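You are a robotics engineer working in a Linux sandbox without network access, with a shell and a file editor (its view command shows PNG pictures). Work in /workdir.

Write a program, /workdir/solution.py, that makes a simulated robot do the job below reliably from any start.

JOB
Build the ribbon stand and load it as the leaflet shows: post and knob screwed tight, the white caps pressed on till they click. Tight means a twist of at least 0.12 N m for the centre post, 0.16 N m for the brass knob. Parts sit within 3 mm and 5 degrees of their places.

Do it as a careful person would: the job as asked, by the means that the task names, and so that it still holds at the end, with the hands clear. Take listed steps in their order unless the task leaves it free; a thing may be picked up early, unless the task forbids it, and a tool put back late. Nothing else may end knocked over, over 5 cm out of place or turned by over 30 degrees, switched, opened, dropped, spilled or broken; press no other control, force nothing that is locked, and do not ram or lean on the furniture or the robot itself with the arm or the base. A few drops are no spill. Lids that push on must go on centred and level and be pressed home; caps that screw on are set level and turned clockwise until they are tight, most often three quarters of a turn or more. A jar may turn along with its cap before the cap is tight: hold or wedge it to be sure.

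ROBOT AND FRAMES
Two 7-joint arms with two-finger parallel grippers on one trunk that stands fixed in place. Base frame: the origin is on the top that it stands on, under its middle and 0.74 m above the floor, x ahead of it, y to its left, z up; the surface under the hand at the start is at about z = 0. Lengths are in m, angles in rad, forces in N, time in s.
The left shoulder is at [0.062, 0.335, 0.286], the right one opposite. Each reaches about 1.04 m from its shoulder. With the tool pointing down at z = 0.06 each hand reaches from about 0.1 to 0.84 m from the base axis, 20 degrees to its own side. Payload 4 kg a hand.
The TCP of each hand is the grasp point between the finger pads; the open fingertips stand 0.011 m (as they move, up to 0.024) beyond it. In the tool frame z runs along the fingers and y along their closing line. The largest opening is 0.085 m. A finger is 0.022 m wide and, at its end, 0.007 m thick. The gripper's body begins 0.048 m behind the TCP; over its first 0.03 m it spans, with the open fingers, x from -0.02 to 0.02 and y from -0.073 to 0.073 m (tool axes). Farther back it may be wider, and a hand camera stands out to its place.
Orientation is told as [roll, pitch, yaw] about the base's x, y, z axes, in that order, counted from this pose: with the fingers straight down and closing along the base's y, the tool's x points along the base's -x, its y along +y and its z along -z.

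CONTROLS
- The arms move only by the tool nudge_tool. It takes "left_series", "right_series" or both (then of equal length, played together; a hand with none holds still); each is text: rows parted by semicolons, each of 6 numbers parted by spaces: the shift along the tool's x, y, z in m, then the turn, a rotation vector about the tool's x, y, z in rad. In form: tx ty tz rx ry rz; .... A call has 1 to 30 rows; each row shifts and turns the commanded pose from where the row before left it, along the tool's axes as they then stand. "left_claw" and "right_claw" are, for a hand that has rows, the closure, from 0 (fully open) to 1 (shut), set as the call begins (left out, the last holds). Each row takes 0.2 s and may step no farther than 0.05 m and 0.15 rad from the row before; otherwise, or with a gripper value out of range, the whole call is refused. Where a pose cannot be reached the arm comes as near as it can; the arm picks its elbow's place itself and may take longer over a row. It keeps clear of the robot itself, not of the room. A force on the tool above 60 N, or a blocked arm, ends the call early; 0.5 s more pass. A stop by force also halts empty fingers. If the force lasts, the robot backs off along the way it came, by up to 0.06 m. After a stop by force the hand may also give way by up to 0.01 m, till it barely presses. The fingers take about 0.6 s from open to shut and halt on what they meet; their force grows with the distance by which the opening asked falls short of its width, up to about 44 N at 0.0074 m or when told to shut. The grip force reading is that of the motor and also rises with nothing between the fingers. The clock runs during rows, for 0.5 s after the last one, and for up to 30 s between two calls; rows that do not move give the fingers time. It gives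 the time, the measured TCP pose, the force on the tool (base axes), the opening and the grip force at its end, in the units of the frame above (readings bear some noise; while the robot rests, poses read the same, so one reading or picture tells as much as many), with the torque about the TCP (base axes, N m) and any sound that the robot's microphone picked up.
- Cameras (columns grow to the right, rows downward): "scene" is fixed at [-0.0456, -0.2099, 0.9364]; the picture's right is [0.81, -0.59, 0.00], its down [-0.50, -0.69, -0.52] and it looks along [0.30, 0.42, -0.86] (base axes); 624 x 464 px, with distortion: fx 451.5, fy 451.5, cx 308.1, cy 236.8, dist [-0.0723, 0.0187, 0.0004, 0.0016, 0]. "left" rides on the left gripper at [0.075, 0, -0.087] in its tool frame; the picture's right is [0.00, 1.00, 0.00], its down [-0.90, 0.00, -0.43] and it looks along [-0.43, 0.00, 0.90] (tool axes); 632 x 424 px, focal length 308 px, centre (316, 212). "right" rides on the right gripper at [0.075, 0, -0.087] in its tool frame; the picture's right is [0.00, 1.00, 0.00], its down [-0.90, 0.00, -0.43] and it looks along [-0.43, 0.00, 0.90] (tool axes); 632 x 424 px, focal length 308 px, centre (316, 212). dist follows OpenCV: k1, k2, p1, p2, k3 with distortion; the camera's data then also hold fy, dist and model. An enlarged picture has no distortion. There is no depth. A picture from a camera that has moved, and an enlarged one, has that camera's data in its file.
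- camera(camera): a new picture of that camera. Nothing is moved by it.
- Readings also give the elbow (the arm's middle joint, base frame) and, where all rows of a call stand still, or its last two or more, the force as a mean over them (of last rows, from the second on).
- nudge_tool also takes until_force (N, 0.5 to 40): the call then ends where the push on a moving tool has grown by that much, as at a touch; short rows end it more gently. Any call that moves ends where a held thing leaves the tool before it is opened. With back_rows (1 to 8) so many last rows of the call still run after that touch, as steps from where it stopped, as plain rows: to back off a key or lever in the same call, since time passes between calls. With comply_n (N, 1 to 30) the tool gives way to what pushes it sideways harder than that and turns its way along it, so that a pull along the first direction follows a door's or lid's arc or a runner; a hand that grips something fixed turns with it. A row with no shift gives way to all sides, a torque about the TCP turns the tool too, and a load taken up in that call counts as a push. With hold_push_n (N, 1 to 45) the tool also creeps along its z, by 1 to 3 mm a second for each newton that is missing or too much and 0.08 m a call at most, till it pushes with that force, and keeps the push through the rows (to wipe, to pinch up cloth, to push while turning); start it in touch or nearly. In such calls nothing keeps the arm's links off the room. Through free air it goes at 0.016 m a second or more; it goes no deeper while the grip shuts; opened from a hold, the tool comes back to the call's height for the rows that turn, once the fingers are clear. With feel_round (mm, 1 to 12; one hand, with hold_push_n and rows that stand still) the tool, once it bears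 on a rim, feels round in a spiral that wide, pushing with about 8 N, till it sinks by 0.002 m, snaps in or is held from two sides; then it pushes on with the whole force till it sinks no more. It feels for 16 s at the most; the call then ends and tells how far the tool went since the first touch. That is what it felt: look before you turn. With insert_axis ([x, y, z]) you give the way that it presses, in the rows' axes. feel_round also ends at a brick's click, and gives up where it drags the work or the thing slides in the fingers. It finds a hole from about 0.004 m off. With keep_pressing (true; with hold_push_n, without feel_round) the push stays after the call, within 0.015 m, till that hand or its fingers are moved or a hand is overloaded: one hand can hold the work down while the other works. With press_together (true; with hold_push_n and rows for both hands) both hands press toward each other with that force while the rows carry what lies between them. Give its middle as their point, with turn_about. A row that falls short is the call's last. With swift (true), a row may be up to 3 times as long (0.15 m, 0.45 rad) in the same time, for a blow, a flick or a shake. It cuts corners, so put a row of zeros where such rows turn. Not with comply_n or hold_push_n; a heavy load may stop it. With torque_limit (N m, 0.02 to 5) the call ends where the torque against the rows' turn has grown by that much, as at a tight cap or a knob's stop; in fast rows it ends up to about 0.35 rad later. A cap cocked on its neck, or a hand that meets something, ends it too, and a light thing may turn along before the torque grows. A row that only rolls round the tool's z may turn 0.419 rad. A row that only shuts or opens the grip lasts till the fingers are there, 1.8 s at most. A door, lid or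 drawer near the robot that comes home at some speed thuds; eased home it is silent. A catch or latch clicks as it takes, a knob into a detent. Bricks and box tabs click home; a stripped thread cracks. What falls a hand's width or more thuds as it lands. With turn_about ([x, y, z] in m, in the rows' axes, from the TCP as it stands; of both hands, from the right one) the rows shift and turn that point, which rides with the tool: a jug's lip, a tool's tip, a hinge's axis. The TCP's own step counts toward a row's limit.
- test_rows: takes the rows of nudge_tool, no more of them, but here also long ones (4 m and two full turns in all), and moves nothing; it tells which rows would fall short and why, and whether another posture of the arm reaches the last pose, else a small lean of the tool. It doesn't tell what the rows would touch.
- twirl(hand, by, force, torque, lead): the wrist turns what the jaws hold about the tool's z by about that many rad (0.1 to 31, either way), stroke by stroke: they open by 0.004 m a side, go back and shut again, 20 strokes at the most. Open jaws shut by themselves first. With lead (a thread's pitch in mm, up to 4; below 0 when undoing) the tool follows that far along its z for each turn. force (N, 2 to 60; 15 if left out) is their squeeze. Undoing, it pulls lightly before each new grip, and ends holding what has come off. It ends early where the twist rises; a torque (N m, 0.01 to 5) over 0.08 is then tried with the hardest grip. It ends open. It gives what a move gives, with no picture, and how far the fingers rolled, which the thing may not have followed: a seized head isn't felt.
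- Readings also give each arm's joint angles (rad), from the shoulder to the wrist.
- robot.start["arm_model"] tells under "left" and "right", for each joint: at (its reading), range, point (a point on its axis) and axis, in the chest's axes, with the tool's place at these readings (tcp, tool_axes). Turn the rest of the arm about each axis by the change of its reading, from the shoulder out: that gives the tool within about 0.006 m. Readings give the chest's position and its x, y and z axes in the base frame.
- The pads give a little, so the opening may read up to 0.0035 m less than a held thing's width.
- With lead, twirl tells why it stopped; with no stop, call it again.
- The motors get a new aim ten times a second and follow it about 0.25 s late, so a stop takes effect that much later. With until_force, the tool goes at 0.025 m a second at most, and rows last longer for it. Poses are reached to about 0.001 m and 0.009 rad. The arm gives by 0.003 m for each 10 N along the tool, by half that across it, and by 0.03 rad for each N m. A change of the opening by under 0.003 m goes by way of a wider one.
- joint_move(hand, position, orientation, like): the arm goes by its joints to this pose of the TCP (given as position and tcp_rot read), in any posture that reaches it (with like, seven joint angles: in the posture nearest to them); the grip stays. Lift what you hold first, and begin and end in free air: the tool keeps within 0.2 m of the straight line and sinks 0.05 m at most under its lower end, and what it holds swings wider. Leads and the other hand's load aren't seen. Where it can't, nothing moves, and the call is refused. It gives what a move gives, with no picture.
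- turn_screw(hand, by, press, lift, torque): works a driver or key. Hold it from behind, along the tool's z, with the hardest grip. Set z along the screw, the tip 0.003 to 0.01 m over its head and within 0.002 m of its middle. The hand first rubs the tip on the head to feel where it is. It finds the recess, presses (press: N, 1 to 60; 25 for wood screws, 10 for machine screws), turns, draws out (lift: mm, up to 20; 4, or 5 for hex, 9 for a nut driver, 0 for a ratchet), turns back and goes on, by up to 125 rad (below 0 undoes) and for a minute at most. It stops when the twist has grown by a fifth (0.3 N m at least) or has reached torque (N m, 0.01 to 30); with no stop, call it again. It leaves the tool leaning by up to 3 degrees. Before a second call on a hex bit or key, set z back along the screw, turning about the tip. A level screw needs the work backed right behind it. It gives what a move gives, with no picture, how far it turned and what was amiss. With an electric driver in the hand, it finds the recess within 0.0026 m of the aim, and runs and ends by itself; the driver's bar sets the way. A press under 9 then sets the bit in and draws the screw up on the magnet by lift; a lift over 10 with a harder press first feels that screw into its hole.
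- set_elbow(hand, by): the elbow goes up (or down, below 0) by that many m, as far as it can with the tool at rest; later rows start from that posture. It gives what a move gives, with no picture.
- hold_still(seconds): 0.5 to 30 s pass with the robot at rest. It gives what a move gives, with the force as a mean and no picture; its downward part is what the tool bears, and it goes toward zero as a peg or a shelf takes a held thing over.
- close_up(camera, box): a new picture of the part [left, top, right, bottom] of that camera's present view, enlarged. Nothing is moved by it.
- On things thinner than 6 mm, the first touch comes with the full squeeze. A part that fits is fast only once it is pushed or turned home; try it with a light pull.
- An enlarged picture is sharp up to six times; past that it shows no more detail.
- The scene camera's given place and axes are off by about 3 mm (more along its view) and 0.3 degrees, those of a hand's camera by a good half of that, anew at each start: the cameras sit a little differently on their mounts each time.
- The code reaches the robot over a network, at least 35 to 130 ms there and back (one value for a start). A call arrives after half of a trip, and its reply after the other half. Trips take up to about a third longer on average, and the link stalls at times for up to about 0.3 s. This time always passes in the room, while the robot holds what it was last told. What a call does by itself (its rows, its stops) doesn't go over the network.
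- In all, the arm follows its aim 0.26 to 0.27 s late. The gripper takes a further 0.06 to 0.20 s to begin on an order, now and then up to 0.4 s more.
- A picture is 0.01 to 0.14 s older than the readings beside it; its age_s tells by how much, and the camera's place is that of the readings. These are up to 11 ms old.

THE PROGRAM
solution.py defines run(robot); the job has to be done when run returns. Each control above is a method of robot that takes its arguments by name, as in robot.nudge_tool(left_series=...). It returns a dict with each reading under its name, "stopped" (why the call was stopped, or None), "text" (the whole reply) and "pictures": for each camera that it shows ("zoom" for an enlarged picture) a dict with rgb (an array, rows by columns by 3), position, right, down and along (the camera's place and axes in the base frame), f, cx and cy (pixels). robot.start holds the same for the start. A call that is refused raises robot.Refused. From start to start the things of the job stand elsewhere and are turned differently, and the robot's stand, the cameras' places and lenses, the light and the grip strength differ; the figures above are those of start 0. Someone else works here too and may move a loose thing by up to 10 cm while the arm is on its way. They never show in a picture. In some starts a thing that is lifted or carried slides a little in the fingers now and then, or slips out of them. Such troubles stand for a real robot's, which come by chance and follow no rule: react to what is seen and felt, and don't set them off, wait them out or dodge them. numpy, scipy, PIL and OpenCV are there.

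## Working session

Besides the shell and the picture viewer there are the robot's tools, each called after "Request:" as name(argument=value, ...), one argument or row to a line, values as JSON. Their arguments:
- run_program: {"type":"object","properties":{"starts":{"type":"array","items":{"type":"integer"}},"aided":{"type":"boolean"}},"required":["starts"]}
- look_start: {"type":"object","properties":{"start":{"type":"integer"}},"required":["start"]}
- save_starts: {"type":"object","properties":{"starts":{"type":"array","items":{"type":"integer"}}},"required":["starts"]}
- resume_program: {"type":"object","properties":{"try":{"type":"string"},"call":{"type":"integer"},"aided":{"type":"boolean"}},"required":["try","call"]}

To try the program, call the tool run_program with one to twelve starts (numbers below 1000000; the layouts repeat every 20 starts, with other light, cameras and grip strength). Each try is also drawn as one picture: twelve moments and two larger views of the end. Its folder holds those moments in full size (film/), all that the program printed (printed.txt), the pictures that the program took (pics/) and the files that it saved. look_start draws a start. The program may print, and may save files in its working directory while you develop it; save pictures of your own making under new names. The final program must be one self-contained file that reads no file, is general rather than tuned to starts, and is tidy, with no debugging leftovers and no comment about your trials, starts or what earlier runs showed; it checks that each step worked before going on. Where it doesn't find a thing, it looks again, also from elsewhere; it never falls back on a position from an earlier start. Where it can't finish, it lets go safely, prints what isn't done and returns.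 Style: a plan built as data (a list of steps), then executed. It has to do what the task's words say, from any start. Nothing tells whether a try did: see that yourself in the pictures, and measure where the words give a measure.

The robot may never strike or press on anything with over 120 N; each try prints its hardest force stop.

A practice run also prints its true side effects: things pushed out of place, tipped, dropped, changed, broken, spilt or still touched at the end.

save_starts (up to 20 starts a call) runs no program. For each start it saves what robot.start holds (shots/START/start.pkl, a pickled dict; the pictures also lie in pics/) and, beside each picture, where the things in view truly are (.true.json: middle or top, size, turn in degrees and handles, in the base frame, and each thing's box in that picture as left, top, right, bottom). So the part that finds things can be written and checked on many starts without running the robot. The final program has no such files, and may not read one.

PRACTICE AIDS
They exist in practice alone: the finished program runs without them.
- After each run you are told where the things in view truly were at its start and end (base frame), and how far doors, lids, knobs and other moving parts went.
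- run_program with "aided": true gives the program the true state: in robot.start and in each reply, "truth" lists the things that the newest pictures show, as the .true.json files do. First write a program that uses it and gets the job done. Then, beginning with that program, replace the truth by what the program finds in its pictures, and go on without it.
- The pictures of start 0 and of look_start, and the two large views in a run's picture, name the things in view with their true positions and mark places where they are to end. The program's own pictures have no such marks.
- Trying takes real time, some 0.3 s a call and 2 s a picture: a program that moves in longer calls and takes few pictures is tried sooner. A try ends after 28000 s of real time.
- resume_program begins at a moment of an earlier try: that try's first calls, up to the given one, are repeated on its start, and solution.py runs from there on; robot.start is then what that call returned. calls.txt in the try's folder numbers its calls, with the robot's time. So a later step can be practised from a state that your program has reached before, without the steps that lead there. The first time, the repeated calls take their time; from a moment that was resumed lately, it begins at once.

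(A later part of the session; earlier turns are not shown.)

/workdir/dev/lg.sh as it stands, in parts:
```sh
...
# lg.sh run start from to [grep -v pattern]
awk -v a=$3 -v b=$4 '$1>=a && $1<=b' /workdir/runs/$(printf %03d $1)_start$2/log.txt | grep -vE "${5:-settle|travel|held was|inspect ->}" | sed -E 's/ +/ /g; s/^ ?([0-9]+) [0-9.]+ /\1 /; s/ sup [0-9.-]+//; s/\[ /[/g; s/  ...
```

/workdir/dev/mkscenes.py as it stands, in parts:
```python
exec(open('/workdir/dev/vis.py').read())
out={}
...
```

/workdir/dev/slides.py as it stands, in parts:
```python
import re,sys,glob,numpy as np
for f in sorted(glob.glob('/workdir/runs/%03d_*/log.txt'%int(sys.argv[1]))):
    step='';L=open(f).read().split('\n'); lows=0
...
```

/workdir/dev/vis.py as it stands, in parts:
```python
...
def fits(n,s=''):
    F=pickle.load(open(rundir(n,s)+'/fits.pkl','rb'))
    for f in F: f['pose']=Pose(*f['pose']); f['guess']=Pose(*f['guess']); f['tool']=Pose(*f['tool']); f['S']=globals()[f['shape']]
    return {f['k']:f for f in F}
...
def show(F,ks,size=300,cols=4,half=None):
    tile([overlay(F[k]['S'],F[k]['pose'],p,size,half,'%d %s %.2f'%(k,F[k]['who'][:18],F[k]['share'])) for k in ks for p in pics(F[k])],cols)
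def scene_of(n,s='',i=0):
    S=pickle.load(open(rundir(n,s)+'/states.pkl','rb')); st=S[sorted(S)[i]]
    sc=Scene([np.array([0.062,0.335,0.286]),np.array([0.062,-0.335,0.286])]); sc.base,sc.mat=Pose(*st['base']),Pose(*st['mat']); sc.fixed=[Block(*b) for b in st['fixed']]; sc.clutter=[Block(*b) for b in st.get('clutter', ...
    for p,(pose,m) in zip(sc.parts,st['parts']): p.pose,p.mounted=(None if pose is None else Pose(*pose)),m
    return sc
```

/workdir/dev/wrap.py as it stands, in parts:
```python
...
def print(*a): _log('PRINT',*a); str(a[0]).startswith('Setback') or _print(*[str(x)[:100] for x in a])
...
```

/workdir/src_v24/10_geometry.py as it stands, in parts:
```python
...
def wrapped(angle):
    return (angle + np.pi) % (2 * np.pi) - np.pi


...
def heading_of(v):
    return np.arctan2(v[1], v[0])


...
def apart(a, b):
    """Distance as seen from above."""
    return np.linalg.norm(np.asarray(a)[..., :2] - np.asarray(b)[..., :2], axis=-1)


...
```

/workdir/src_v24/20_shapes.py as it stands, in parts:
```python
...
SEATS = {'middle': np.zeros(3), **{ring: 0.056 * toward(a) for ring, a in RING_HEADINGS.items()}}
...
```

```bash
cd /workdir && cat dev/vis.py; grep -h "check_base" runs/024_*/log.txt | awk '{for(i=1;i<=NF;i++) if($i=="share") print $(i+1)}' | sort -n | uniq -c | tr '\n' ';' ; echo; for s in 14 2; do grep -E "===|check_base" runs/024_start$s/log.txt | sed -E 's/ +/ /g; s/ax\[[^]]*\]//; s/cpu.*//' | cut -c1-140 | tail -22; done
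```

```text
import sys,pickle,glob,time
exec(''.join(open(f).read() for f in sorted(glob.glob('/workdir/src/*.py'))))
sys.path.insert(0,'/workdir/dev')
from util import tile
def rotvec_of(m): return Rotation.from_matrix(m).as_rotvec()
Pose.lean=property(lambda s:np.arctan2(s.R[2,0],-s.R[2,2]))
def survey(f):
    D=pickle.load(open(f,'rb')); L={s:Lens(np.full(3,150,np.float32)) for s in('left','right')}
    P=[Picture(d['pic'],L[d['side']],[Pose(d['p'],d['R']).world(b) for b in finger_blocks(0.085)]) for d in D]
    for l in L.values(): l.balance([p for p in P if p.lens is l])
    T=list({(t['name'],tuple(t['centre'])):t for d in D for t in d['truth']}.values())
    return P,T
def overlay(shape,pose,pic,size=200,half=None,text=''):
    o=Outline(shape,pose,pic); c=pic.pixels(pose.p); half=(half or 1.3*np.linalg.norm(o.points,axis=1).max())*o.scale; k=size/2/half
    M=np.array([[k,0,size/2-k*c[0]],[0,k,size/2-k*c[1]]]); im=cv2.warpAffine(pic.rgb,M,(size,size),flags=cv2.INTER_CUBIC)
    for q,l in zip(o.pixels*k+M[:,2],o.lengths):
        x,y=np.round(q).astype(int)
        if l>0 and 0<=x<size and 0<=y<size: im[y:y+1+(size>250),x:x+1+(size>250)]=(0,255,0)
    cv2.putText(im,text,(2,11),0,0.38,(255,255,0),1); return im
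np.set_printoptions(precision=4,suppress=True,linewidth=180)
def unpic(d):
    p=Picture.__new__(Picture); p.rgb=cv2.imdecode(d['rgb'],-1); p.clear=cv2.imdecode(d['clear'],-1); p.f=d['f']; p.centre=d['centre']; p.given=Pose(*d['given']); p.lens=Lens(d['grey'],Pose(*d['error'])); return p
def rundir(n,s=''): return sorted(glob.glob('/workdir/runs/%03d_start%s'%(n,s if s!='' else '*')))[0]
def fits(n,s=''):
    F=pickle.load(open(rundir(n,s)+'/fits.pkl','rb'))
    for f in F: f['pose']=Pose(*f['pose']); f['guess']=Pose(*f['guess']); f['tool']=Pose(*f['tool']); f['S']=globals()[f['shape']]
    return {f['k']:f for f in F}
def pics(f): return [unpic(d) for d in f['pics']]
def show(F,ks,size=300,cols=4,half=None):
    tile([overlay(F[k]['S'],F[k]['pose'],p,size,half,'%d %s %.2f'%(k,F[k]['who'][:18],F[k]['share'])) for k in ks for p in pics(F[k])],cols)
def scene_of(n,s='',i=0):
    S=pickle.load(open(rundir(n,s)+'/states.pkl','rb')); st=S[sorted(S)[i]]
    sc=Scene([np.array([0.062,0.335,0.286]),np.array([0.062,-0.335,0.286])]); sc.base,sc.mat=Pose(*st['base']),Pose(*st['mat']); sc.fixed=[Block(*b) for b in st['fixed']]; sc.clutter=[Block(*b) for b in st.get('clutter',[])]
    for p,(pose,m) in zip(sc.parts,st['parts']): p.pose,p.mounted=(None if pose is None else Pose(*pose)),m
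    return sc
      1 0.09;      1 0.14;      3 0.17;      2 0.20;      2 0.21;      3 0.25;      1 0.26;      7 0.27;      6 0.28;      3 0.29;     10 0.30;      6 0.31;      4 0.32;      7 0.33;      5 0.34;      6 0.35;      2 0.36;      2 0.37;      3 0.38;      3 0.39;      3 0.40;      2 0.41;      1 0.42;      3 0.43;      3 0.44;      6 0.45;      5 0.46;      1 0.47;      2 0.48;      2 0.49;      2 0.50;      2 0.51;      4 0.52;      9 0.53;      1 0.54;      2 0.55;      3 0.56;      2 0.59;      1 0.60;      1 0.61;      2 0.62;      1 0.63;      1 0.66;      1 0.67;      2 0.68;      1 0.69;      1 0.70;      2 0.71;      2 0.74;      1 0.75;      3 0.76;      3 0.79;
 411 869.2 === ('slide_home', 'yellow', 'tape', 'blue', 0.106, 0.026, 0.0, 0.0) 
 433 900.0 fit 92 check_base<engage BASE [0.3146 0.2503 0.033 ]  share 0.37 sup 0.182 d [ 0.2 -0.1 0. ] 
 454 932.0 === ('slide_home', 'pink', 'spool', 'red', 0.106, 0.026, 0.0, 0.0) 
 476 963.4 fit 101 check_base<engage BASE [0.3148 0.2502 0.033 ]  share 0.34 sup 0.117 d [ 0.2 -0.1 0. ] 
 494 989.5 === ('slide_home', 'cream', 'bobbin', 'green', 0.106, 0.052, 0.0, 0.0) 
 515 1017.3 fit 110 check_base<engage BASE [0.3143 0.2501 0.033 ]  share 0.45 sup 0.306 d [-0.5 -0. 0. ] 
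 533 1040.3 === ('slide_home', 'teal', 'tape', 'blue', 0.106, 0.052, 0.0, 0.0) 
 552 1069.4 fit 119 check_base<engage BASE [0.3143 0.2506 0.033 ]  share 0.46 sup 0.316 d [0. 0.4 0. ] 
 568 1092.2 === ('slide_home', 'purple', 'spool', 'red', 0.106, 0.052, 0.0, 0.0) 
 589 1122.1 fit 128 check_base<engage BASE [0.3143 0.2501 0.033 ]  share 0.30 sup 0.085 d [-0. -0.4 0. ] 
 605 1143.5 === ('slide_home', 'brown', 'plate', 'middle', 0.106, 0.084, 0.0, 0.0) 
 625 1171.5 fit 137 check_base<engage BASE [0.3143 0.2503 0.033 ]  share 0.30 sup 0.074 d [-0. 0.1 0. ] 
 638 1189.8 === ('screw_on', 'brass', 'knob', 'middle', 0.105, 0.092, 0.21, 0.0) 
 657 1213.7 fit 146 check_base<engage BASE [0.3145 0.2504 0.033 ]  share 0.32 sup 0.111 d [0.3 0.2 0. ] 
 693 1452.6 === ('click_on', 'white', 'cap', 'green', 0.106, 0.095, 0.0, 0.0) 
 717 1506.5 fit 157 check_base<engage BASE [0.3144 0.2508 0.033 ]  share 0.20 sup -0.042 d [-0.1 0.3 0. ] 
 719 1508.0 fit 158 check_base<engage BASE [0.307 0.2417 0.033 ]  share 0.20 sup -0.045 d [-7.5 -8.7 0. ] 
 769 1589.2 fit 169 check_base<engage BASE [0.3107 0.2415 0.033 ]  share 0.09 sup -0.220 d [ 3.7 -0.3 0. ] 
 771 1590.6 fit 170 check_base<engage BASE [0.3146 0.2504 0.033 ]  share 0.34 sup 0.108 d [7.6 8.7 0. ] 
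 785 1612.6 === ('click_on', 'white', 'cap', 'blue', 0.106, 0.095, 0.0, 0.0) 
 808 1652.9 fit 179 check_base<engage BASE [0.3143 0.2507 0.033 ]  share 0.33 sup 0.129 d [-0.3 0.3 0. ] 
 821 1671.8 === ('click_on', 'white', 'cap', 'red', 0.106, 0.095, 0.0, 0.0) 
 361 704.9 === ('slide_home', 'orange', 'bobbin', 'green', 0.106, 0.026, 0.0, 0.0) 
 383 744.3 fit 86 check_base<engage BASE [ 0.3143 -0.0507 0.033 ]  share 0.36 sup 0.168 d [-0.5 -0.6 0. ] 
 406 776.2 === ('slide_home', 'yellow', 'tape', 'blue', 0.106, 0.026, 0.0, 0.0) 
 428 806.6 fit 95 check_base<engage BASE [ 0.3137 -0.0496 0.033 ]  share 0.39 sup 0.216 d [-0.6 1.1 0. ] 
 447 833.7 === ('slide_home', 'pink', 'spool', 'red', 0.106, 0.026, 0.0, 0.0) 
 468 877.6 fit 104 check_base<engage BASE [ 0.3145 -0.0502 0.033 ]  share 0.30 sup 0.063 d [ 0.8 -0.6 0. ] 
 487 904.3 === ('slide_home', 'cream', 'bobbin', 'green', 0.106, 0.052, 0.0, 0.0) 
 535 990.8 fit 118 check_base<engage BASE [ 0.3147 -0.0502 0.033 ]  share 0.45 sup 0.156 d [ 0.2 -0. 0. ] 
 552 1012.3 === ('slide_home', 'teal', 'tape', 'blue', 0.106, 0.052, 0.0, 0.0) 
 571 1036.2 fit 127 check_base<engage BASE [ 0.3138 -0.05 0.033 ]  share 0.35 sup 0.144 d [-0.9 0.2 0. ] 
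 587 1055.7 === ('slide_home', 'purple', 'spool', 'red', 0.106, 0.052, 0.0, 0.0) 
 610 1095.5 fit 136 check_base<engage BASE [ 0.3143 -0.0498 0.033 ]  share 0.31 sup 0.097 d [0.5 0.3 0. ] 
 626 1115.6 === ('slide_home', 'brown', 'plate', 'middle', 0.106, 0.084, 0.0, 0.0) 
 646 1141.6 fit 145 check_base<engage BASE [ 0.3144 -0.0497 0.033 ]  share 0.31 sup 0.091 d [0.1 0. 0. ] 
 660 1158.8 === ('screw_on', 'brass', 'knob', 'middle', 0.105, 0.092, 0.21, 0.0) 
 679 1182.1 fit 154 check_base<engage BASE [ 0.3145 -0.0497 0.033 ]  share 0.33 sup 0.124 d [0.1 0.1 0. ] 
 710 1405.3 === ('click_on', 'white', 'cap', 'green', 0.106, 0.095, 0.0, 0.0) 
 728 1429.5 fit 165 check_base<engage BASE [ 0.3145 -0.0501 0.033 ]  share 0.27 sup 0.036 d [ 0. -0.4 0. ] 
 742 1445.3 === ('click_on', 'white', 'cap', 'blue', 0.106, 0.095, 0.0, 0.0) 
 760 1472.1 fit 174 check_base<engage BASE [ 0.3139 -0.05 0.033 ]  share 0.43 sup 0.264 d [-0.6 0. 0. ] 
 799 1534.0 === ('click_on', 'white', 'cap', 'red', 0.106, 0.095, 0.0, 0.0) 
 819 1560.8 fit 188 check_base<engage BASE [ 0.3143 -0.0496 0.033 ]  share 0.30 sup 0.066 d [0.4 0.4 0. ] 
```

```bash
cd /workdir && cat > tmp/a.py <<'E'
exec(open('dev/vis.py').read())
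F=fits(24,14); show(F,[146,157,158,170],size=450,cols=2)
import os
for d in sorted(glob.glob('runs/024_*')):
    s=d.split('start')[1]; F=fits(24,s)
    y0=None; out=[]
    for k,f in F.items():
        if f['who'].startswith('check_base'):
            y=heading_of(f['pose'].R[:,0]); 
            if y0 is None: y0=heading_of(f['guess'].R[:,0]); p0=f['guess'].p
            out.append('%.1f,%.1f/%.1f'%(*((f['pose'].p-p0)*1000)[:2],np.degrees(wrapped(y-y0))))
    print(s,p0,round(np.degrees(y0),2),' '.join(out))
    for f in (F[min(F)],F[max(F)]):
        print('   ',[(t['name'],t.get('centre'),t.get('turn')) for t in f['truth'] if 'base' in t['name']][:1])
print(F[max(F)]['truth'][:3])
E
python tmp/a.py
```

```text
14 [0.3143 0.25   0.033 ] -0.04 0.1,0.1/0.0 0.1,0.1/-0.0 0.1,0.5/-0.0 -0.0,0.0/0.1 -0.1,-0.0/0.0 0.4,0.4/-0.0 0.6,0.2/0.0 0.0,0.4/0.0 0.2,0.3/-0.1 0.4,0.2/0.0 -0.0,0.1/-0.0 -0.0,0.6/0.0 -0.0,0.2/-0.0 -0.0,0.3/0.0 0.2,0.4/0.0 0.1,0.8/0.2 -7.3,-8.2/51.9 -3.6,-8.5/51.7 0.3,0.4/-0.0 -0.0,0.8/-0.2
    []
    []
15 [0.3152 0.0497 0.033 ] -0.07 0.1,0.1/-0.0 -0.2,0.1/0.0 -0.3,0.4/0.1 0.1,0.2/0.0 -0.1,0.0/0.1 0.3,0.3/0.1 0.2,0.0/0.1 -0.1,-0.1/-0.0 -0.2,0.3/0.1 0.2,0.0/-0.1 -0.2,-0.0/0.1 0.1,-0.0/0.0 -0.1,0.0/0.1 7.5,-12.7/14.3 -0.5,-0.2/-0.0 -0.2,0.0/-0.0 -0.3,-0.0/-0.1 -0.8,-0.2/-0.2 -0.1,0.1/-0.2
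    []
    []
17 [0.3151 0.2501 0.033 ] -0.12 -0.2,0.1/-0.0 -0.7,0.3/-0.2 -0.5,0.7/-0.1 -0.6,0.3/-0.1 -0.5,0.6/-0.1 -0.5,0.2/-0.1 -0.4,0.6/-0.1 -0.1,0.6/-0.1 -0.1,0.4/-0.1 -0.3,0.7/-0.1 -0.0,0.6/-0.0 -0.4,0.2/-0.1 -0.4,0.6/-0.1 -0.3,0.6/-0.1 -0.3,0.6/-0.2 -0.3,0.6/-0.2 0.2,1.0/-0.3 -0.7,0.5/-0.7 -0.6,0.6/-0.2
    []
    []
18 [0.3147 0.2497 0.033 ] -0.02 -0.2,0.2/-0.1 -0.4,0.2/-0.1 -0.3,0.3/-0.1 -0.4,0.2/-0.1 -0.1,0.1/-0.1 0.1,0.5/-0.1 0.2,0.2/-0.1 -0.2,0.3/-0.1 0.3,0.6/0.0 0.4,0.2/-0.0 -0.2,0.1/-0.2 -0.2,0.2/-0.1 0.1,0.2/-0.1 0.3,0.4/-0.1 -0.0,0.3/-0.1 0.3,0.3/-0.2 0.0,0.6/-0.1 0.4,0.6/-0.3 0.5,0.6/-0.4
    []
    []
19 [0.3144 0.2499 0.033 ] 0.15 0.3,-0.2/0.0 -0.3,0.5/0.0 0.5,0.2/0.0 0.4,0.0/-0.1 0.1,-0.3/0.1 -0.1,0.5/0.0 0.5,0.2/0.0 0.2,0.3/0.0 0.2,1.0/0.0 0.2,0.4/0.0 -0.3,-0.1/-0.0 0.4,0.1/0.0 0.3,0.0/-0.1 0.2,0.0/-0.0 0.2,-0.2/-0.2 -0.1,-0.2/-0.0 -0.1,0.3/-0.1 0.5,-0.3/-0.1
    []
    []
2 [ 0.3149 -0.05    0.033 ] -0.0 0.2,-0.4/0.0 -0.2,-0.0/-0.0 -0.2,0.1/-0.0 -0.4,-0.4/-0.0 -0.5,-0.2/-0.2 -0.2,0.3/-0.1 -0.2,-0.1/-0.1 -0.7,-0.7/-0.1 -1.3,0.4/-0.2 -0.4,-0.2/-0.4 -0.2,-0.2/-0.2 -1.1,-0.1/-0.3 -0.6,0.2/-0.3 -0.6,0.2/-0.2 -0.4,0.3/-0.2 -0.4,-0.1/-0.2 -1.0,-0.0/-0.3 -0.7,0.3/-0.3
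    []
    []
3 [ 0.3144 -0.0506  0.033 ] 0.01 0.0,-0.0/-0.0 0.1,0.0/-0.0 -0.3,0.2/-0.0 0.1,0.0/-0.0 -0.3,0.2/-0.1 -0.3,-0.0/-0.0 -0.4,0.4/-0.0 0.2,0.3/-0.1 -0.4,-0.0/-0.1 -0.2,0.7/-0.3 0.1,0.0/-0.2 -0.4,0.1/-0.1 -0.2,0.4/-0.1 -0.2,0.3/-0.2 -0.3,0.3/-0.2 -0.1,0.3/-0.2 -0.4,-0.0/-0.2 -0.5,0.3/-0.2 -0.5,-0.1/-0.1 -0.4,-0.4/-0.1
    []
    []
8 [0.3152 0.1506 0.033 ] -0.01 0.1,-0.2/0.0 -0.2,0.0/-0.0 -0.2,0.2/-0.0 -0.3,0.0/-0.0 -0.4,0.2/-0.0 -0.1,-0.2/-0.0 0.1,-0.0/-0.0 -0.3,-0.0/-0.0 -0.2,-0.3/-0.3 0.1,-0.9/-0.3 0.3,-0.6/-0.2 -0.2,-0.3/-0.2 0.3,-0.5/-0.2 -0.1,0.1/0.0 -0.2,-0.3/-0.2 -0.1,-0.2/-0.1 0.2,0.1/0.1 -3.1,9.7/51.5 0.1,-0.2/-0.3
    []
    []
[{'name': 'stand peg', 'centre': [0.371, 0.15, 0.076], 'size': [0.012, 0.012, 0.126], 'yaw': -90.0, 'tilt': 0, 'foot_top_z': [0.013, 0.139]}, {'name': 'stand peg', 'centre': [0.287, 0.199, 0.076], 'size': [0.012, 0.012, 0.126], 'yaw': -180.0, 'tilt': 0, 'foot_top_z': [0.013, 0.139]}, {'name': 'stand peg', 'centre': [0.287, 0.102, 0.076], 'size': [0.012, 0.012, 0.126], 'yaw': -133.0, 'tilt': 0, 'foot_top_z': [0.013, 0.139]}]
```

View /workdir/tmp/m.png

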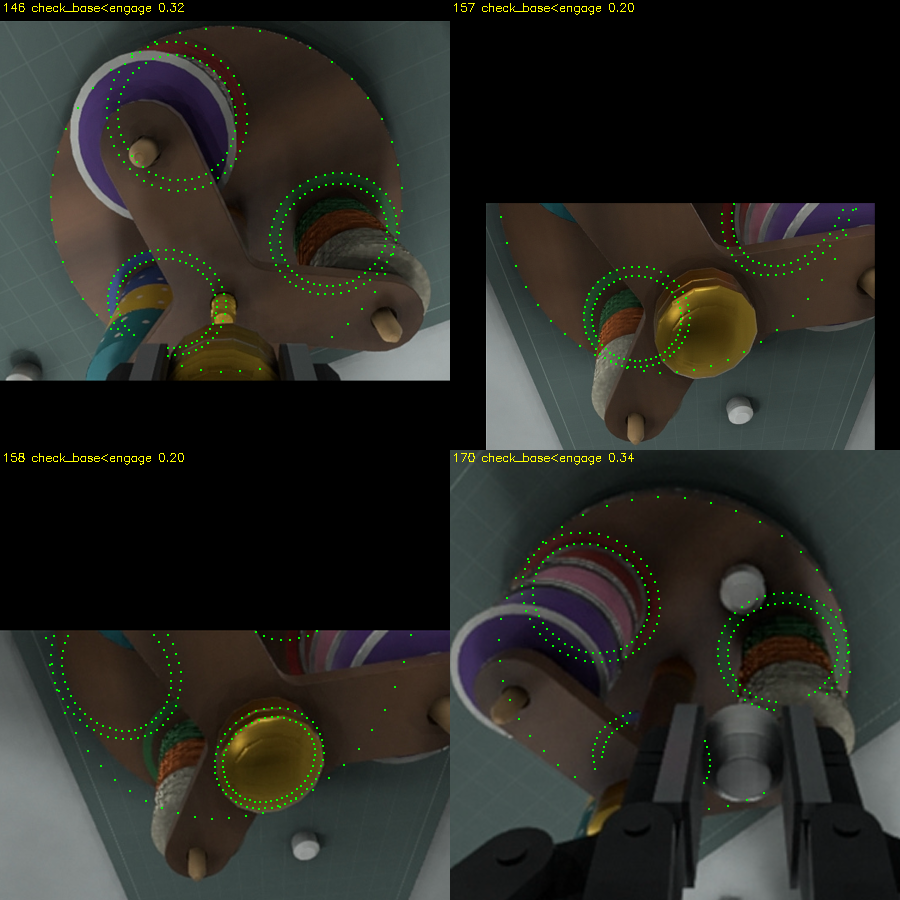

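```bash
cd /workdir && ls runs/024_start18 && cat > dev/fin.py <<'E'
import sys
exec(open('/workdir/dev/vis.py').read())
n=int(sys.argv[1])
for d in sorted(glob.glob('/workdir/runs/%03d_*'%n)):
    s=d.split('start')[1]; F=fits(n,s); b=scene_of(n,s).base.p; b=np.round(b/0.005)*0.005
    print('##',s); last=None
    for k,f in F.items():
        if f['step'] and f['step'][2] in('plate','knob','cap') and f['truth']:
            out=[]
            for t in f['truth']:
                if 'centre' not in t: continue
                c=np.array(t['centre'])-b
                if np.hypot(*c[:2])<0.08 and c[2]>0.03:
                    if 'plate' in t['name']: out.append('plate %s yaw %s'%((c[:2]*1000).round(),t['yaw']))
                    if 'peg' in t['name'] or 'cap' in t['name']:
                        r=min(SEATS,key=lambda r:apart(SEATS[r],c)); out.append('%s-%s %s t%s'%(t['name'][-3:],r[0],((c-SEATS[r])[:2]*1000).round(1),t['tilt']))
            out=' '.join(sorted(out)).replace('  ',' ')
            if out!=last and 'inspect' in f['who'] and 'plate' in out: print(k,f['step'][2],out); last=out
E
python dev/fin.py 24 | cut -c1-220 | awk '/^##/{print l; print; c=0; next} {c++; if(c<=2)print; l=$0} END{print l}'
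```

```text
calls.txt
film
film.png
fits.pkl
log.txt
pics
printed.txt
solution.py
states.pkl

## 14
141 plate peg-b [-0.  0.5] t0 peg-g [0. 0.5] t0 peg-r [-0. 0.] t0 plate [14. 0.] yaw -90.0
183 cap cap-b [-0.  0.5] t0 peg-b [-0.  0.5] t0 peg-g [0. 0.5] t0 peg-r [-0. 0.] t0 plate [14. 0.] yaw -90.0
183 cap cap-b [-0.  0.5] t0 peg-b [-0.  0.5] t0 peg-g [0. 0.5] t0 peg-r [-0. 0.] t0 plate [14. 0.] yaw -90.0
## 15
174 plate peg-b [-0. -0.5] t0 peg-g [ 0. -0.5] t0 peg-r [-0. 0.] t0 plate [13. 0.] yaw -90.0
187 knob peg-b [-0. -0.5] t0 peg-g [-1. -0.5] t1 peg-r [-0. 0.] t0 plate [13. 0.] yaw -91.0
229 cap cap-g [-1.  0.5] t0 cap-r [-0. 0.] t0 peg-b [-0. -0.5] t0 peg-g [0. 0.5] t0 peg-r [-0. 0.] t0 plate [13. 0.] yaw -91.0
## 17
145 plate peg-b [-0.  0.5] t0 peg-g [0. 0.5] t0 peg-r [-0. 0.] t0 plate [14. 0.] yaw -90.0
165 knob peg-b [-0.  0.5] t0 peg-g [0. 0.5] t0 peg-r [-0. 0.] t0 plate [14. 0.] yaw -92.0
192 cap cap-g [-1.  0.5] t0 cap-r [-0. 0.] t0 peg-b [-0.  0.5] t0 peg-g [-1.  0.5] t0 peg-r [-0. 0.] t0 plate [14. 0.] yaw -92.0
## 18
146 plate peg-b [-0.  0.5] t0 peg-g [0. 0.5] t0 peg-r [-0. 0.] t0 plate [15. 0.] yaw -90.0
160 knob peg-b [-0.  0.5] t1 peg-g [1. 0.5] t1 peg-r [-0. 1.] t1 plate [14. 1.] yaw -88.0
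194 cap cap-g [ 2. -0.5] t1 cap-r [-0. 2.] t1 peg-b [-0.  0.5] t0 peg-g [1. 0.5] t1 peg-r [-0. 1.] t1 plate [14. 1.] yaw -88.0
## 19
153 plate peg-b [-0. -0.5] t0 peg-g [ 0. -0.5] t0 peg-r [-0. 0.] t0 plate [13. 0.] yaw -90.0
178 knob peg-b [-0.  0.5] t0 peg-g [-1.  0.5] t1 peg-r [-0. -1.] t1 plate [13. -1.] yaw -92.0
244 cap cap-g [-2.  0.5] t1 cap-r [-1. -2.] t1 peg-b [-0.  0.5] t0 peg-g [-1.  0.5] t1 peg-r [-0. -1.] t1 plate [13. -1.] yaw -92.0
## 2
149 plate peg-b [-0. -0.5] t0 peg-g [0. 0.5] t0 peg-r [-0. 0.] t0 plate [13. 0.] yaw -90.0
160 knob peg-b [-0.  0.5] t0 peg-g [-1. -0.5] t0 peg-r [-0. 0.] t0 plate [13. 0.] yaw -90.0
183 cap cap-b [-0.  0.5] t0 cap-g [-1. -0.5] t0 peg-b [-0.  0.5] t0 peg-g [-1. -0.5] t0 peg-r [-0. 0.] t0 plate [13. 0.] yaw -90.0
## 3
153 plate peg-b [-0. -0.5] t0 peg-g [ 0. -0.5] t0 peg-r [-0. 0.] t0 plate [14. 0.] yaw -90.0
176 knob peg-b [-0. -0.5] t0 peg-g [ 0. -0.5] t0 peg-r [-0. 0.] t0 plate [14. -1.] yaw -91.0
213 cap cap-b [-0.  0.5] t0 cap-g [-1. -0.5] t0 peg-b [-0. -0.5] t0 peg-g [-1. -0.5] t0 peg-r [-1. 0.] t0 plate [14. -1.] yaw -91.0
## 8
150 plate peg-b [-0. -0.5] t0 peg-g [ 0. -0.5] t0 peg-r [-0. 0.] t0 plate [15. 0.] yaw -90.0
159 knob peg-b [-0. -0.5] t0 peg-g [0. 0.5] t0 peg-r [-0. 0.] t0 plate [15. 0.] yaw -90.0
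180 cap cap-b [1. 0.5] t0 cap-g [0. 0.5] t0 peg-b [-0.  0.5] t0 peg-g [0. 0.5] t0 peg-r [-0. 0.] t0 plate [15. 0.] yaw -91.0
```

```bash
cd /workdir && for s in 18 19 14; do echo "## $s"; awk '/===.*knob/{p=1} /===.*cap/{p=0} p' runs/024_start$s/log.txt | grep -E "TWIRL|lower|STOPPED|settle|fingers|confirm|inspect ->" | tail -17| sed -E 's/ +/ /g; s/\{.*\}//' | cut -c1-200; done; grep -h TWIRL runs/024_*/log.txt | sed -E 's/ +/ /g; s/\{.*torque//; s/, .lead.*\}//' | cut -c1-150
```

```text
## 18
 661 1216.1 lower [0.0325 5. 0.004 ] -> False [0.2997 0.6475 0.0334] F[ 0.7 0. -1.4] foot None
 662 1217.0 settle err [ 0.1 0.3 -0.4] rot [-1. 0. 1.]
 663 1218.1 fingers 0.000 -> 0.0295 22.9 N F[ 0.7 -0.7 0.7] [0.3005 0.6479 0.0306]
 672 1229.5 settle err [0. 0.4 0.1] rot [-1. -1. -0.]
 673 1231.7 lower [0.0201 3. ] -> True [0.3151 0.2503 0.1636] F[ 0.1 -0.6 -3. ] foot [0.315 0.2494 0.1333]
 674 1232.9 fingers 0.041 -> 0.0408 0.1 N F[ 0. -0.6 -0.3] [0.3144 0.2511 0.1636]
 677 1237.0 fingers 0.085 -> 0.0854 0.0 N F[ 0.7 -1. 1. ] [0.2444 0.2433 0.2315]
 685 1246.0 inspect -> [0.3147 0.2494 0.145 ] ax[ 0.001 -0.006 1. ] clarity 0.86
 686 1250.5 fingers 0.041 -> 0.0402 0.2 N F[ 0.4 -0.5 0.4] [0.3794 0.1567 0.2022]
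 689 1262.5 lower [0.0298 5. 0.003 ] -> False [0.3147 0.25 0.1644] F[ 0. 0.7 -0.7] foot None
 690 1263.5 settle err [ 0.2 0.1 -0.3] rot [ 3. 1. -1.]
 691 1331.8 TWIRL  16.755 6 [0.3153, 0.2502, 0.1588] [-0.004, -0.01, -1.62]
 692 1392.1 TWIRL  12.566 5 [0.3155, 0.2506, 0.1555] [-0.014, -0.009, -1.627]
 693 1445.7 STOPPED twirl the twist at the wrist rose to the torque asked for
 693 1445.7 TWIRL  8.57 5 [0.3148, 0.2504, 0.1535] [0.002, 0.023, 0.18]
 702 1459.3 fingers 0.085 -> 0.0850 0.0 N F[-0.5 0.3 0.3] [0.3367 0.1831 0.2171]
 709 1479.7 inspect -> [0.3151 0.2499 0.1376] ax[0.012 0.003 1. ] clarity 0.89
## 19
 719 1233.8 lower [0.0317 5. 0.004 ] -> False [ 0.4077 -0.0698 0.0407] F[-0.1 0. -0.7] foot None
 720 1234.7 settle err [-0.3 -0.1 0. ] rot [-3. 1. 2.]
 721 1235.7 fingers 0.000 -> 0.0300 29.8 N F[ 0.4 -0.2 0.4] [ 0.4074 -0.0703 0.0377]
 730 1246.1 settle err [-0.1 0.3 -0. ] rot [ 1. 2. -0.]
 731 1248.3 lower [0.0199 3. ] -> True [0.315 0.2499 0.1634] F[ 0. -0.7 0.9] foot [0.3148 0.2497 0.1328]
 732 1249.3 fingers 0.041 -> 0.0410 0.0 N F[-0.5 -0.7 0. ] [0.3142 0.2493 0.1635]
 735 1253.0 fingers 0.085 -> 0.0852 0.0 N F[-0.1 0. 0.4] [0.2551 0.2115 0.2315]
 743 1263.9 inspect -> [0.3148 0.2498 0.1451] ax[ 0.001 -0.001 1. ] clarity 0.83
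 744 1268.2 fingers 0.041 -> 0.0409 0.0 N F[-0.3 0.5 -0.2] [0.3676 0.1744 0.2316]
 746 1276.5 lower [0.0294 5. 0.003 ] -> False [0.3148 0.2499 0.1658] F[ 0.6 -1. 0.3] foot None
 747 1277.3 settle err [ 0.3 0.1 -0.5] rot [-2. 4. 4.]
 748 1341.7 TWIRL  15.882 6 [0.3149, 0.2498, 0.1592] [0.005, -0.005, 1.286]
 749 1401.6 TWIRL  12.566 5 [0.3155, 0.2487, 0.1573] [-0.002, 0.0, 1.288]
 750 1465.2 STOPPED twirl the twist at the wrist rose to the torque asked for
 750 1465.2 TWIRL  9.442 6 [0.3147, 0.2496, 0.1556] [0.002, -0.012, -2.049]
 754 1470.1 fingers 0.085 -> 0.0849 0.1 N F[ 0.2 -0.7 -0.7] [0.3722 0.2083 0.2171]
 759 1474.2 inspect -> [0.3147 0.2501 0.138 ] ax[ 0.006 -0. 1. ] clarity 0.92
## 14
 650 1205.7 lower [0.0322 5. 0.004 ] -> False [0.4483 0.3032 0.0402] F[ 0.2 0.2 -0.3] foot None
 651 1206.6 settle err [-0.3 -0.2 -0.9] rot [-2. 2. -3.]
 652 1207.7 fingers 0.000 -> 0.0298 35.8 N F[ 0.9 -0.4 -0.1] [0.447 0.3029 0.0379]
 660 1216.6 settle err [-0.1 0.1 -0.2] rot [ 4. -0. 0.]
 661 1218.9 lower [0.0198 3. ] -> True [0.3141 0.2506 0.1635] F[-0.8 -0.3 0.8] foot [0.3144 0.2504 0.1324]
 662 1220.0 fingers 0.041 -> 0.0412 0.0 N F[0.4 0.2 0.9] [0.3151 0.2499 0.1635]
 665 1224.4 fingers 0.085 -> 0.0851 0.0 N F[ 0. -0.9 -0.5] [0.3342 0.3182 0.2312]
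 670 1229.5 inspect -> [0.3144 0.25 0.145 ] ax[0.014 0.004 1. ] clarity 0.93
 671 1231.6 fingers 0.041 -> 0.0407 0.1 N F[-0.4 0.8 0.5] [0.2766 0.1905 0.2312]
 674 1237.2 lower [0.0296 5. 0.003 ] -> False [0.3144 0.2501 0.1648] F[-0.2 -0.3 0.1] foot None
 675 1238.2 settle err [ 0.1 -0.1 0.1] rot [0. 1. 1.]
 676 1305.4 TWIRL  16.755 6 [0.3149, 0.2504, 0.1599] [0.01, -0.009, -1.475]
 677 1364.8 TWIRL  12.566 5 [0.3151, 0.2501, 0.1577] [-0.003, -0.009, -1.483]
 678 1418.8 STOPPED twirl the twist at the wrist rose to the torque asked for
 678 1418.8 TWIRL  8.308 5 [0.3154, 0.2507, 0.1553] [-0.004, -0.003, 0.154]
 686 1431.9 fingers 0.085 -> 0.0849 0.1 N F[-0.8 1.2 -0.5] [0.335 0.183 0.2164]
 693 1452.6 inspect -> [0.3143 0.2503 0.1372] ax[0.013 0.001 1. ] clarity 0.92
 126 341.4 TWIRL ': 0.15 17.104 6 [0.3148, 0.2502, 0.1053] [0.0, -0.005, -1.639]
 127 391.9 TWIRL ': 0.15 7.854 5 [0.3151, 0.2502, 0.1031] [0.003, 0.004, 0.962]
 128 404.1 TWIRL ': 0.28 0.035 2 [0.3154, 0.2505, 0.1032] [0.0, 0.003, 0.633]
 676 1305.4 TWIRL ': 0.21 16.755 6 [0.3149, 0.2504, 0.1599] [0.01, -0.009, -1.475]
 677 1364.8 TWIRL ': 0.21 12.566 5 [0.3151, 0.2501, 0.1577] [-0.003, -0.009, -1.483]
 678 1418.8 TWIRL ': 0.21 8.308 5 [0.3154, 0.2507, 0.1553] [-0.004, -0.003, 0.154]
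 226 622.8 TWIRL ': 0.15 16.581 6 [0.315, 0.0492, 0.1068] [0.002, -0.005, -1.651]
 227 673.8 TWIRL ': 0.15 8.116 5 [0.3156, 0.0502, 0.1049] [-0.005, 0.0, 0.386]
 228 685.8 TWIRL ': 0.28 0.035 2 [0.3161, 0.05, 0.1048] [-0.002, -0.002, 0.117]
 776 1556.7 TWIRL ': 0.21 15.882 6 [0.3151, 0.0498, 0.16] [0.007, -0.004, 0.463]
 777 1618.1 TWIRL ': 0.21 12.566 5 [0.3151, 0.0499, 0.1583] [-0.005, -0.007, 0.463]
 778 1682.3 TWIRL ': 0.21 9.425 6 [0.3148, 0.0498, 0.1563] [-0.003, 0.01, -2.805]
 119 304.8 TWIRL ': 0.15 17.104 6 [0.3151, 0.2505, 0.1057] [0.0, -0.005, -1.616]
 120 355.3 TWIRL ': 0.15 7.854 5 [0.3147, 0.2498, 0.1039] [0.004, 0.011, 0.942]
 121 366.6 TWIRL ': 0.28 0.017 2 [0.3141, 0.2494, 0.1041] [0.0, 0.011, 0.766]
 703 1343.2 TWIRL ': 0.21 17.628 6 [0.3146, 0.2506, 0.1588] [0.01, -0.005, -1.459]
 704 1404.0 TWIRL ': 0.21 12.741 5 [0.3146, 0.2506, 0.1567] [-0.003, -0.012, -1.644]
 705 1456.7 TWIRL ': 0.21 7.662 5 [0.3147, 0.251, 0.1558] [-0.007, 0.014, 1.059]
 122 311.1 TWIRL ': 0.15 16.93 6 [0.3152, 0.2499, 0.1067] [0.0, -0.007, -1.595]
 123 361.6 TWIRL ': 0.15 7.854 5 [0.3151, 0.2499, 0.1043] [0.0, 0.002, 0.78]
 124 370.9 TWIRL ': 0.28 1.501 2 [0.3174, 0.2488, 0.104] [-0.002, 0.002, -0.719]
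 691 1331.8 TWIRL ': 0.21 16.755 6 [0.3153, 0.2502, 0.1588] [-0.004, -0.01, -1.62]
 692 1392.1 TWIRL ': 0.21 12.566 5 [0.3155, 0.2506, 0.1555] [-0.014, -0.009, -1.627]
 693 1445.7 TWIRL ': 0.21 8.57 5 [0.3148, 0.2504, 0.1535] [0.002, 0.023, 0.18]
 120 283.5 TWIRL ': 0.15 16.93 6 [0.315, 0.2499, 0.1054] [0.0, -0.003, -1.494]
 121 333.8 TWIRL ': 0.15 7.854 5 [0.315, 0.2501, 0.1034] [-0.004, 0.004, 0.937]
 122 345.6 TWIRL ': 0.28 0.017 2 [0.3151, 0.2505, 0.103] [0.0, 0.002, 0.7]
 748 1341.7 TWIRL ': 0.21 15.882 6 [0.3149, 0.2498, 0.1592] [0.005, -0.005, 1.286]
 749 1401.6 TWIRL ': 0.21 12.566 5 [0.3155, 0.2487, 0.1573] [-0.002, 0.0, 1.288]
 750 1465.2 TWIRL ': 0.21 9.442 6 [0.3147, 0.2496, 0.1556] [0.002, -0.012, -2.049]
 117 288.8 TWIRL ': 0.15 16.406 6 [0.3147, -0.0499, 0.1068] [-0.002, -0.009, -1.579]
 118 339.4 TWIRL ': 0.15 8.308 5 [0.3147, -0.0496, 0.1053] [-0.004, 0.011, 0.321]
 119 351.0 TWIRL ': 0.28 0.017 2 [0.3157, -0.0498, 0.105] [-0.002, 0.01, 0.108]
 698 1279.8 TWIRL ': 0.21 17.802 6 [0.3151, -0.0501, 0.1581] [0.004, -0.01, -0.037]
 699 1341.0 TWIRL ': 0.21 12.566 5 [0.3146, -0.0499, 0.1548] [-0.009, -0.015, -0.034]
 700 1394.1 TWIRL ': 0.21 7.4 5 [0.3146, -0.0502, 0.1536] [0.002, 0.014, 2.618]
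 118 296.1 TWIRL ': 0.15 16.406 6 [0.3149, -0.0502, 0.1073] [0.002, -0.011, -1.588]
 119 347.3 TWIRL ': 0.15 8.308 5 [0.3144, -0.0501, 0.1057] [-0.005, 0.007, 0.302]
 120 359.0 TWIRL ': 0.28 0.035 2 [0.3146, -0.0502, 0.1056] [-0.003, 0.007, 0.101]
 848 1474.5 TWIRL ': 0.21 16.057 6 [0.3147, -0.0503, 0.1584] [0.008, -0.005, 0.07]
 849 1535.5 TWIRL ': 0.21 12.566 5 [0.3144, -0.0502, 0.1559] [0.006, -0.018, 0.068]
 850 1590.3 TWIRL ': 0.21 8.744 5 [0.314, -0.0505, 0.1535] [-0.012, -0.005, 1.092]
 121 318.9 TWIRL ': 0.15 16.581 6 [0.3149, 0.1494, 0.1071] [0.004, -0.007, -1.557]
 122 369.9 TWIRL ': 0.15 8.308 5 [0.3149, 0.1499, 0.1048] [-0.003, 0.014, 0.511]
 123 381.6 TWIRL ': 0.28 0.017 2 [0.3149, 0.15, 0.1048] [0.0, 0.014, 0.309]
 718 1358.6 TWIRL ': 0.21 16.406 6 [0.3152, 0.1498, 0.1593] [0.018, 0.0, 0.934]
 719 1419.0 TWIRL ': 0.21 12.741 5 [0.3152, 0.1499, 0.1585] [-0.005, -0.003, 0.761]
 720 1473.5 TWIRL ': 0.21 8.744 5 [0.315, 0.1498, 0.1567] [0.002, 0.005, 2.225]
```

```bash
cd /workdir && for s in 2 3 8 17; do echo "## $s"; awk '/===.*cap/{p=1} p' runs/024_start$s/log.txt | grep -E "===|grasp|lower|HEARD|STOPPED|PRINT|inspect ->|fingers 0.0[03]" | sed -E 's/ +/ /g; s/\{.*\}//; s/^ ?([0-9]+) [0-9.]+ /\1 /; s/cpu.*//' | grep -v "0.004 \] -> False" | cut -c1-150; done | head -90
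```

```text
## 2
710 === ('click_on', 'white', 'cap', 'green', 0.106, 0.095, 0.0, 0.0) 
716 inspect -> [0.2078 0.1131 0.0169] ax[-0.008 0.007 1. ] clarity 1.04
716 grasp right cost 1.13 [0.2078 0.1131 0.0344] h-0.19 l0.00 held [0. 0. 0.0175] slant -0.01 put None
717 fingers 0.031 -> 0.0315 0.1 N F[ 0. -0.6 -1.3] [0.2345 0.1781 0.0979]
723 fingers 0.000 -> 0.0188 35.8 N F[0.5 1.2 0.2] [0.2073 0.1131 0.0344]
733 HEARD snap
733 lower [0.0177 3. ] -> True [ 0.2859 -0.0979 0.1552] F[ 0.1 -0.5 0.8] foot [ 0.2862 -0.0977 0.1281]
734 fingers 0.031 -> 0.0311 0.0 N F[ 0.4 -0.1 0.6] [ 0.2859 -0.0978 0.1551]
742 inspect -> [ 0.2859 -0.0985 0.1374] ax[-0.013 0.002 1. ] clarity 1.01
742 === ('click_on', 'white', 'cap', 'blue', 0.106, 0.095, 0.0, 0.0) 
748 inspect -> [ 0.1996 -0.0001 0.0168] ax[0.02 0.014 1. ] clarity 0.99
748 grasp right cost 1.86 [0.197 0.0021 0.0339] h2.46 l-0.20 held [ 0.0001 -0. 0.0175] slant -0.21 put None
749 fingers 0.031 -> 0.0309 0.1 N F[-0.3 0. -0.2] [0.1208 0.0466 0.0978]
755 fingers 0.000 -> 0.0197 36.2 N F[-0.6 -1. -0.1] [0.197 0.002 0.0342]
766 lower [0.0176 3. ] -> True [ 0.2888 -0.0058 0.1657] F[-0.3 0.1 0. ] foot [ 0.2857 -0.0014 0.1302]
767 lower [0.008 6. 0.001] -> False [ 0.2897 -0.007 0.1584] F[ 1.2 -0.6 0.6] foot [ 0.2866 -0.0027 0.1229]
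768 fingers 0.031 -> 0.0316 0.0 N F[-0.5 -0.3 -0.2] [ 0.2895 -0.0056 0.1575]
770 fingers 0.000 -> 0.0000 28.7 N F[ 0.2 0.6 -1.2] [ 0.2885 -0.006 0.187 ]
773 lower [0.0085 5. 0.003 ] -> True [ 0.2877 -0.0027 0.1745] F[-0.7 -0.3 0.8] foot None
773 PRINT Setback: a finger met something beside the white cap.
786 inspect -> [ 0.2879 -0.0033 0.1405] ax[ 0.166 -0.172 0.971] clarity 1.07
787 fingers 0.000 -> 0.0002 26.1 N F[-0.6 -0.7 0.6] [ 0.2427 -0.0833 0.2139]
789 lower [0.0085 5. 0.003 ] -> False [ 0.2882 -0.0025 0.181 ] F[ 0.1 -0.5 0.5] foot None
791 HEARD snap
791 lower [ 0.018 14. 0.001] -> True [ 0.288 -0.0028 0.1707] F[-0.1 -0.2 2.1] foot None
799 inspect -> [ 0.286 -0.0014 0.1371] ax[-0.013 0.001 1. ] clarity 0.98
799 === ('click_on', 'white', 'cap', 'red', 0.106, 0.095, 0.0, 0.0) 
806 inspect -> [ 0.1719 -0.0828 0.0092] ax[ 0.004 -0.012 1. ] clarity 1.00
806 grasp right cost 1.52 [ 0.1694 -0.0805 0.0347] h2.39 l-0.20 held [0.0018 0. 0.0256] slant -0.21 put None
807 fingers 0.031 -> 0.0311 0.0 N F[-0.1 1. -0.6] [ 0.0939 -0.131 0.1417]
813 fingers 0.000 -> 0.0196 35.7 N F[ 0.9 0.7 -0.6] [ 0.1691 -0.0803 0.0347]
824 HEARD snap
824 lower [0.0175 3. ] -> True [ 0.366 -0.0474 0.1626] F[-0.7 0.1 0.9] foot [ 0.3702 -0.0497 0.1279]
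825 fingers 0.031 -> 0.0307 0.2 N F[-0.2 0. -0.8] [ 0.3656 -0.0482 0.1624]
833 inspect -> [ 0.3703 -0.0505 0.1376] ax[ 0.008 -0.006 1. ] clarity 1.13
833 PRINT The ribbon stand is built and loaded.
## 3
864 === ('click_on', 'white', 'cap', 'green', 0.106, 0.095, 0.0, 0.0) 
870 inspect -> [0.3178 0.0808 0.0161] ax[ 0.001 -0.007 1. ] clarity 1.20
870 grasp right cost 1.53 [0.3178 0.0808 0.0336] h0.87 l0.00 held [ 0. -0. 0.0175] slant -0.00 put None
871 fingers 0.031 -> 0.0316 0.1 N F[ 0.7 -0.9 -0.6] [0.3306 0.1713 0.0987]
878 fingers 0.000 -> 0.0193 42.2 N F[ 0.3 0.2 -0.4] [0.3174 0.081 0.0336]
890 lower [0.0172 3. ] -> True [ 0.2847 -0.1075 0.1633] F[-0.4 0.3 0. ] foot [ 0.2862 -0.0986 0.1296]
891 lower [0.008 6. 0.001] -> False [ 0.2838 -0.1082 0.156 ] F[ 0.2 -1.6 -0.4] foot [ 0.2853 -0.0994 0.1222]
892 fingers 0.031 -> 0.0313 0.1 N F[ 0. 0.3 -1.1] [ 0.2834 -0.1072 0.1558]
894 fingers 0.000 -> 0.0001 30.5 N F[ 0. -0.7 0.6] [ 0.2837 -0.107 0.1826]
897 lower [0.0084 5. 0.003 ] -> True [ 0.2861 -0.0987 0.1749] F[ 0. -0.9 1.7] foot None
897 PRINT Setback: a finger met something beside the white cap.
910 inspect -> [ 0.2862 -0.1019 0.1406] ax[ 0.035 -0.317 0.948] clarity 1.07
910 grasp right cost 1.14 [ 0.2868 -0.1074 0.1572] h1.68 l0.32 held [ 0. -0. 0.0175] slant -0.00 put None
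911 fingers 0.031 -> 0.0307 0.2 N F[ 0.3 -0.2 -0.1] [ 0.2398 -0.1795 0.2138]
915 lower [0.032 5. 0.004] -> False [ 0.2868 -0.1072 0.1589] F[-0.4 0.2 0.1] foot None
917 fingers 0.000 -> 0.0196 42.6 N F[ 0.1 -0.4 -0.7] [ 0.286 -0.1075 0.1569]
926 HEARD snap
926 lower [0.0176 3. ] -> True [ 0.2862 -0.0994 0.1551] F[0.6 0.7 0.1] foot [ 0.286 -0.0993 0.1284]
927 fingers 0.031 -> 0.0311 0.0 N F[-0.5 -0.3 0. ] [ 0.2851 -0.0994 0.1549]
935 inspect -> [ 0.2858 -0.0986 0.1376] ax[ 0.003 -0.007 1. ] clarity 1.11
935 === ('click_on', 'white', 'cap', 'blue', 0.106, 0.095, 0.0, 0.0) 
942 inspect -> [0.5294 0.2476 0.0102] ax[-0.004 0.004 1. ] clarity 1.06
942 grasp left cost 1.53 [0.5294 0.2476 0.0276] h-1.35 l0.00 held [ 0. -0. 0.0175] slant -0.00 put None
947 fingers 0.031 -> 0.0305 0.0 N F[-0.1 0.3 -0.7] [0.2714 0.5696 0.2799]
954 fingers 0.000 -> 0.0191 42.6 N F[ 0.3 0.2 -0.1] [0.529 0.2473 0.0275]
964 HEARD snap
964 lower [0.0178 3. ] -> True [ 0.2867 -0.0015 0.1557] F[ 2.2 -0.6 -0.3] foot [ 0.2866 -0.0018 0.1287]
965 fingers 0.031 -> 0.0310 0.2 N F[-0.8 0.3 -0.4] [ 0.2865 -0.0014 0.1564]
973 inspect -> [ 0.2863 -0.002 0.1376] ax[-0.009 0.01 1. ] clarity 1.05
973 === ('click_on', 'white', 'cap', 'red', 0.106, 0.095, 0.0, 0.0) 
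980 inspect -> [0.3677 0.3623 0.0093] ax[-0.017 -0.01 1. ] clarity 1.02
980 grasp left cost 1.05 [0.3678 0.3589 0.0347] h-1.54 l-0.20 held [ 0.0017 -0. 0.0256] slant -0.19 put None
981 fingers 0.031 -> 0.0309 0.1 N F[ 0. -0.2 0.2] [0.4336 0.3872 0.0919]
987 fingers 0.000 -> 0.0192 43.2 N F[ 0.7 0.4 -0.1] [0.3677 0.3589 0.0341]
999 HEARD snap
999 lower [0.0177 3. ] -> True [ 0.3739 -0.054 0.1622] F[-0.3 0.6 -0.4] foot [ 0.371 -0.0516 0.128 ]
1000 fingers 0.031 -> 0.0314 0.2 N F[-0.4 1.1 0.2] [ 0.3738 -0.0541 0.163 ]
1008 inspect -> [ 0.37 -0.0512 0.1373] ax[-0.021 -0.002 1. ] clarity 0.99
1008 PRINT The ribbon stand is built and loaded.
## 8
729 === ('click_on', 'white', 'cap', 'green', 0.106, 0.095, 0.0, 0.0) 
738 inspect -> [0.5589 0.503 0.0095] ax[-0. -0.001 1. ] clarity 1.07
738 grasp left cost 1.07 [0.5589 0.503 0.027 ] h0.10 l0.00 held [ 0. -0. 0.0175] slant -0.00 put None
739 fingers 0.031 -> 0.0304 0.1 N F[ 0.8 0.4 -0.6] [0.4994 0.4329 0.0913]
745 fingers 0.000 -> 0.0195 42.8 N F[ 0. -0.2 -1. ] [0.5586 0.5033 0.0274]
755 HEARD snap
755 lower [0.0177 3. ] -> True [0.2868 0.1014 0.1552] F[0.5 0.2 0.1] foot [0.2871 0.1017 0.1278]
756 fingers 0.031 -> 0.0315 0.0 N F[ 0.1 0.2 -0.3] [0.2868 0.1014 0.1551]
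764 inspect -> [0.2873 0.1021 0.1378] ax[-0.012 -0.004 1. ] clarity 1.02
764 === ('click_on', 'white', 'cap', 'blue', 0.106, 0.095, 0.0, 0.0) 
772 inspect -> [0.2124 0.3306 0.0168] ax[0.001 0.003 1. ] clarity 1.05
772 grasp left cost 1.86 [0.2182 0.3297 0.0353] h-0.17 l-0.35 held [0.0009 0. 0.0194] slant -0.35 put None
```

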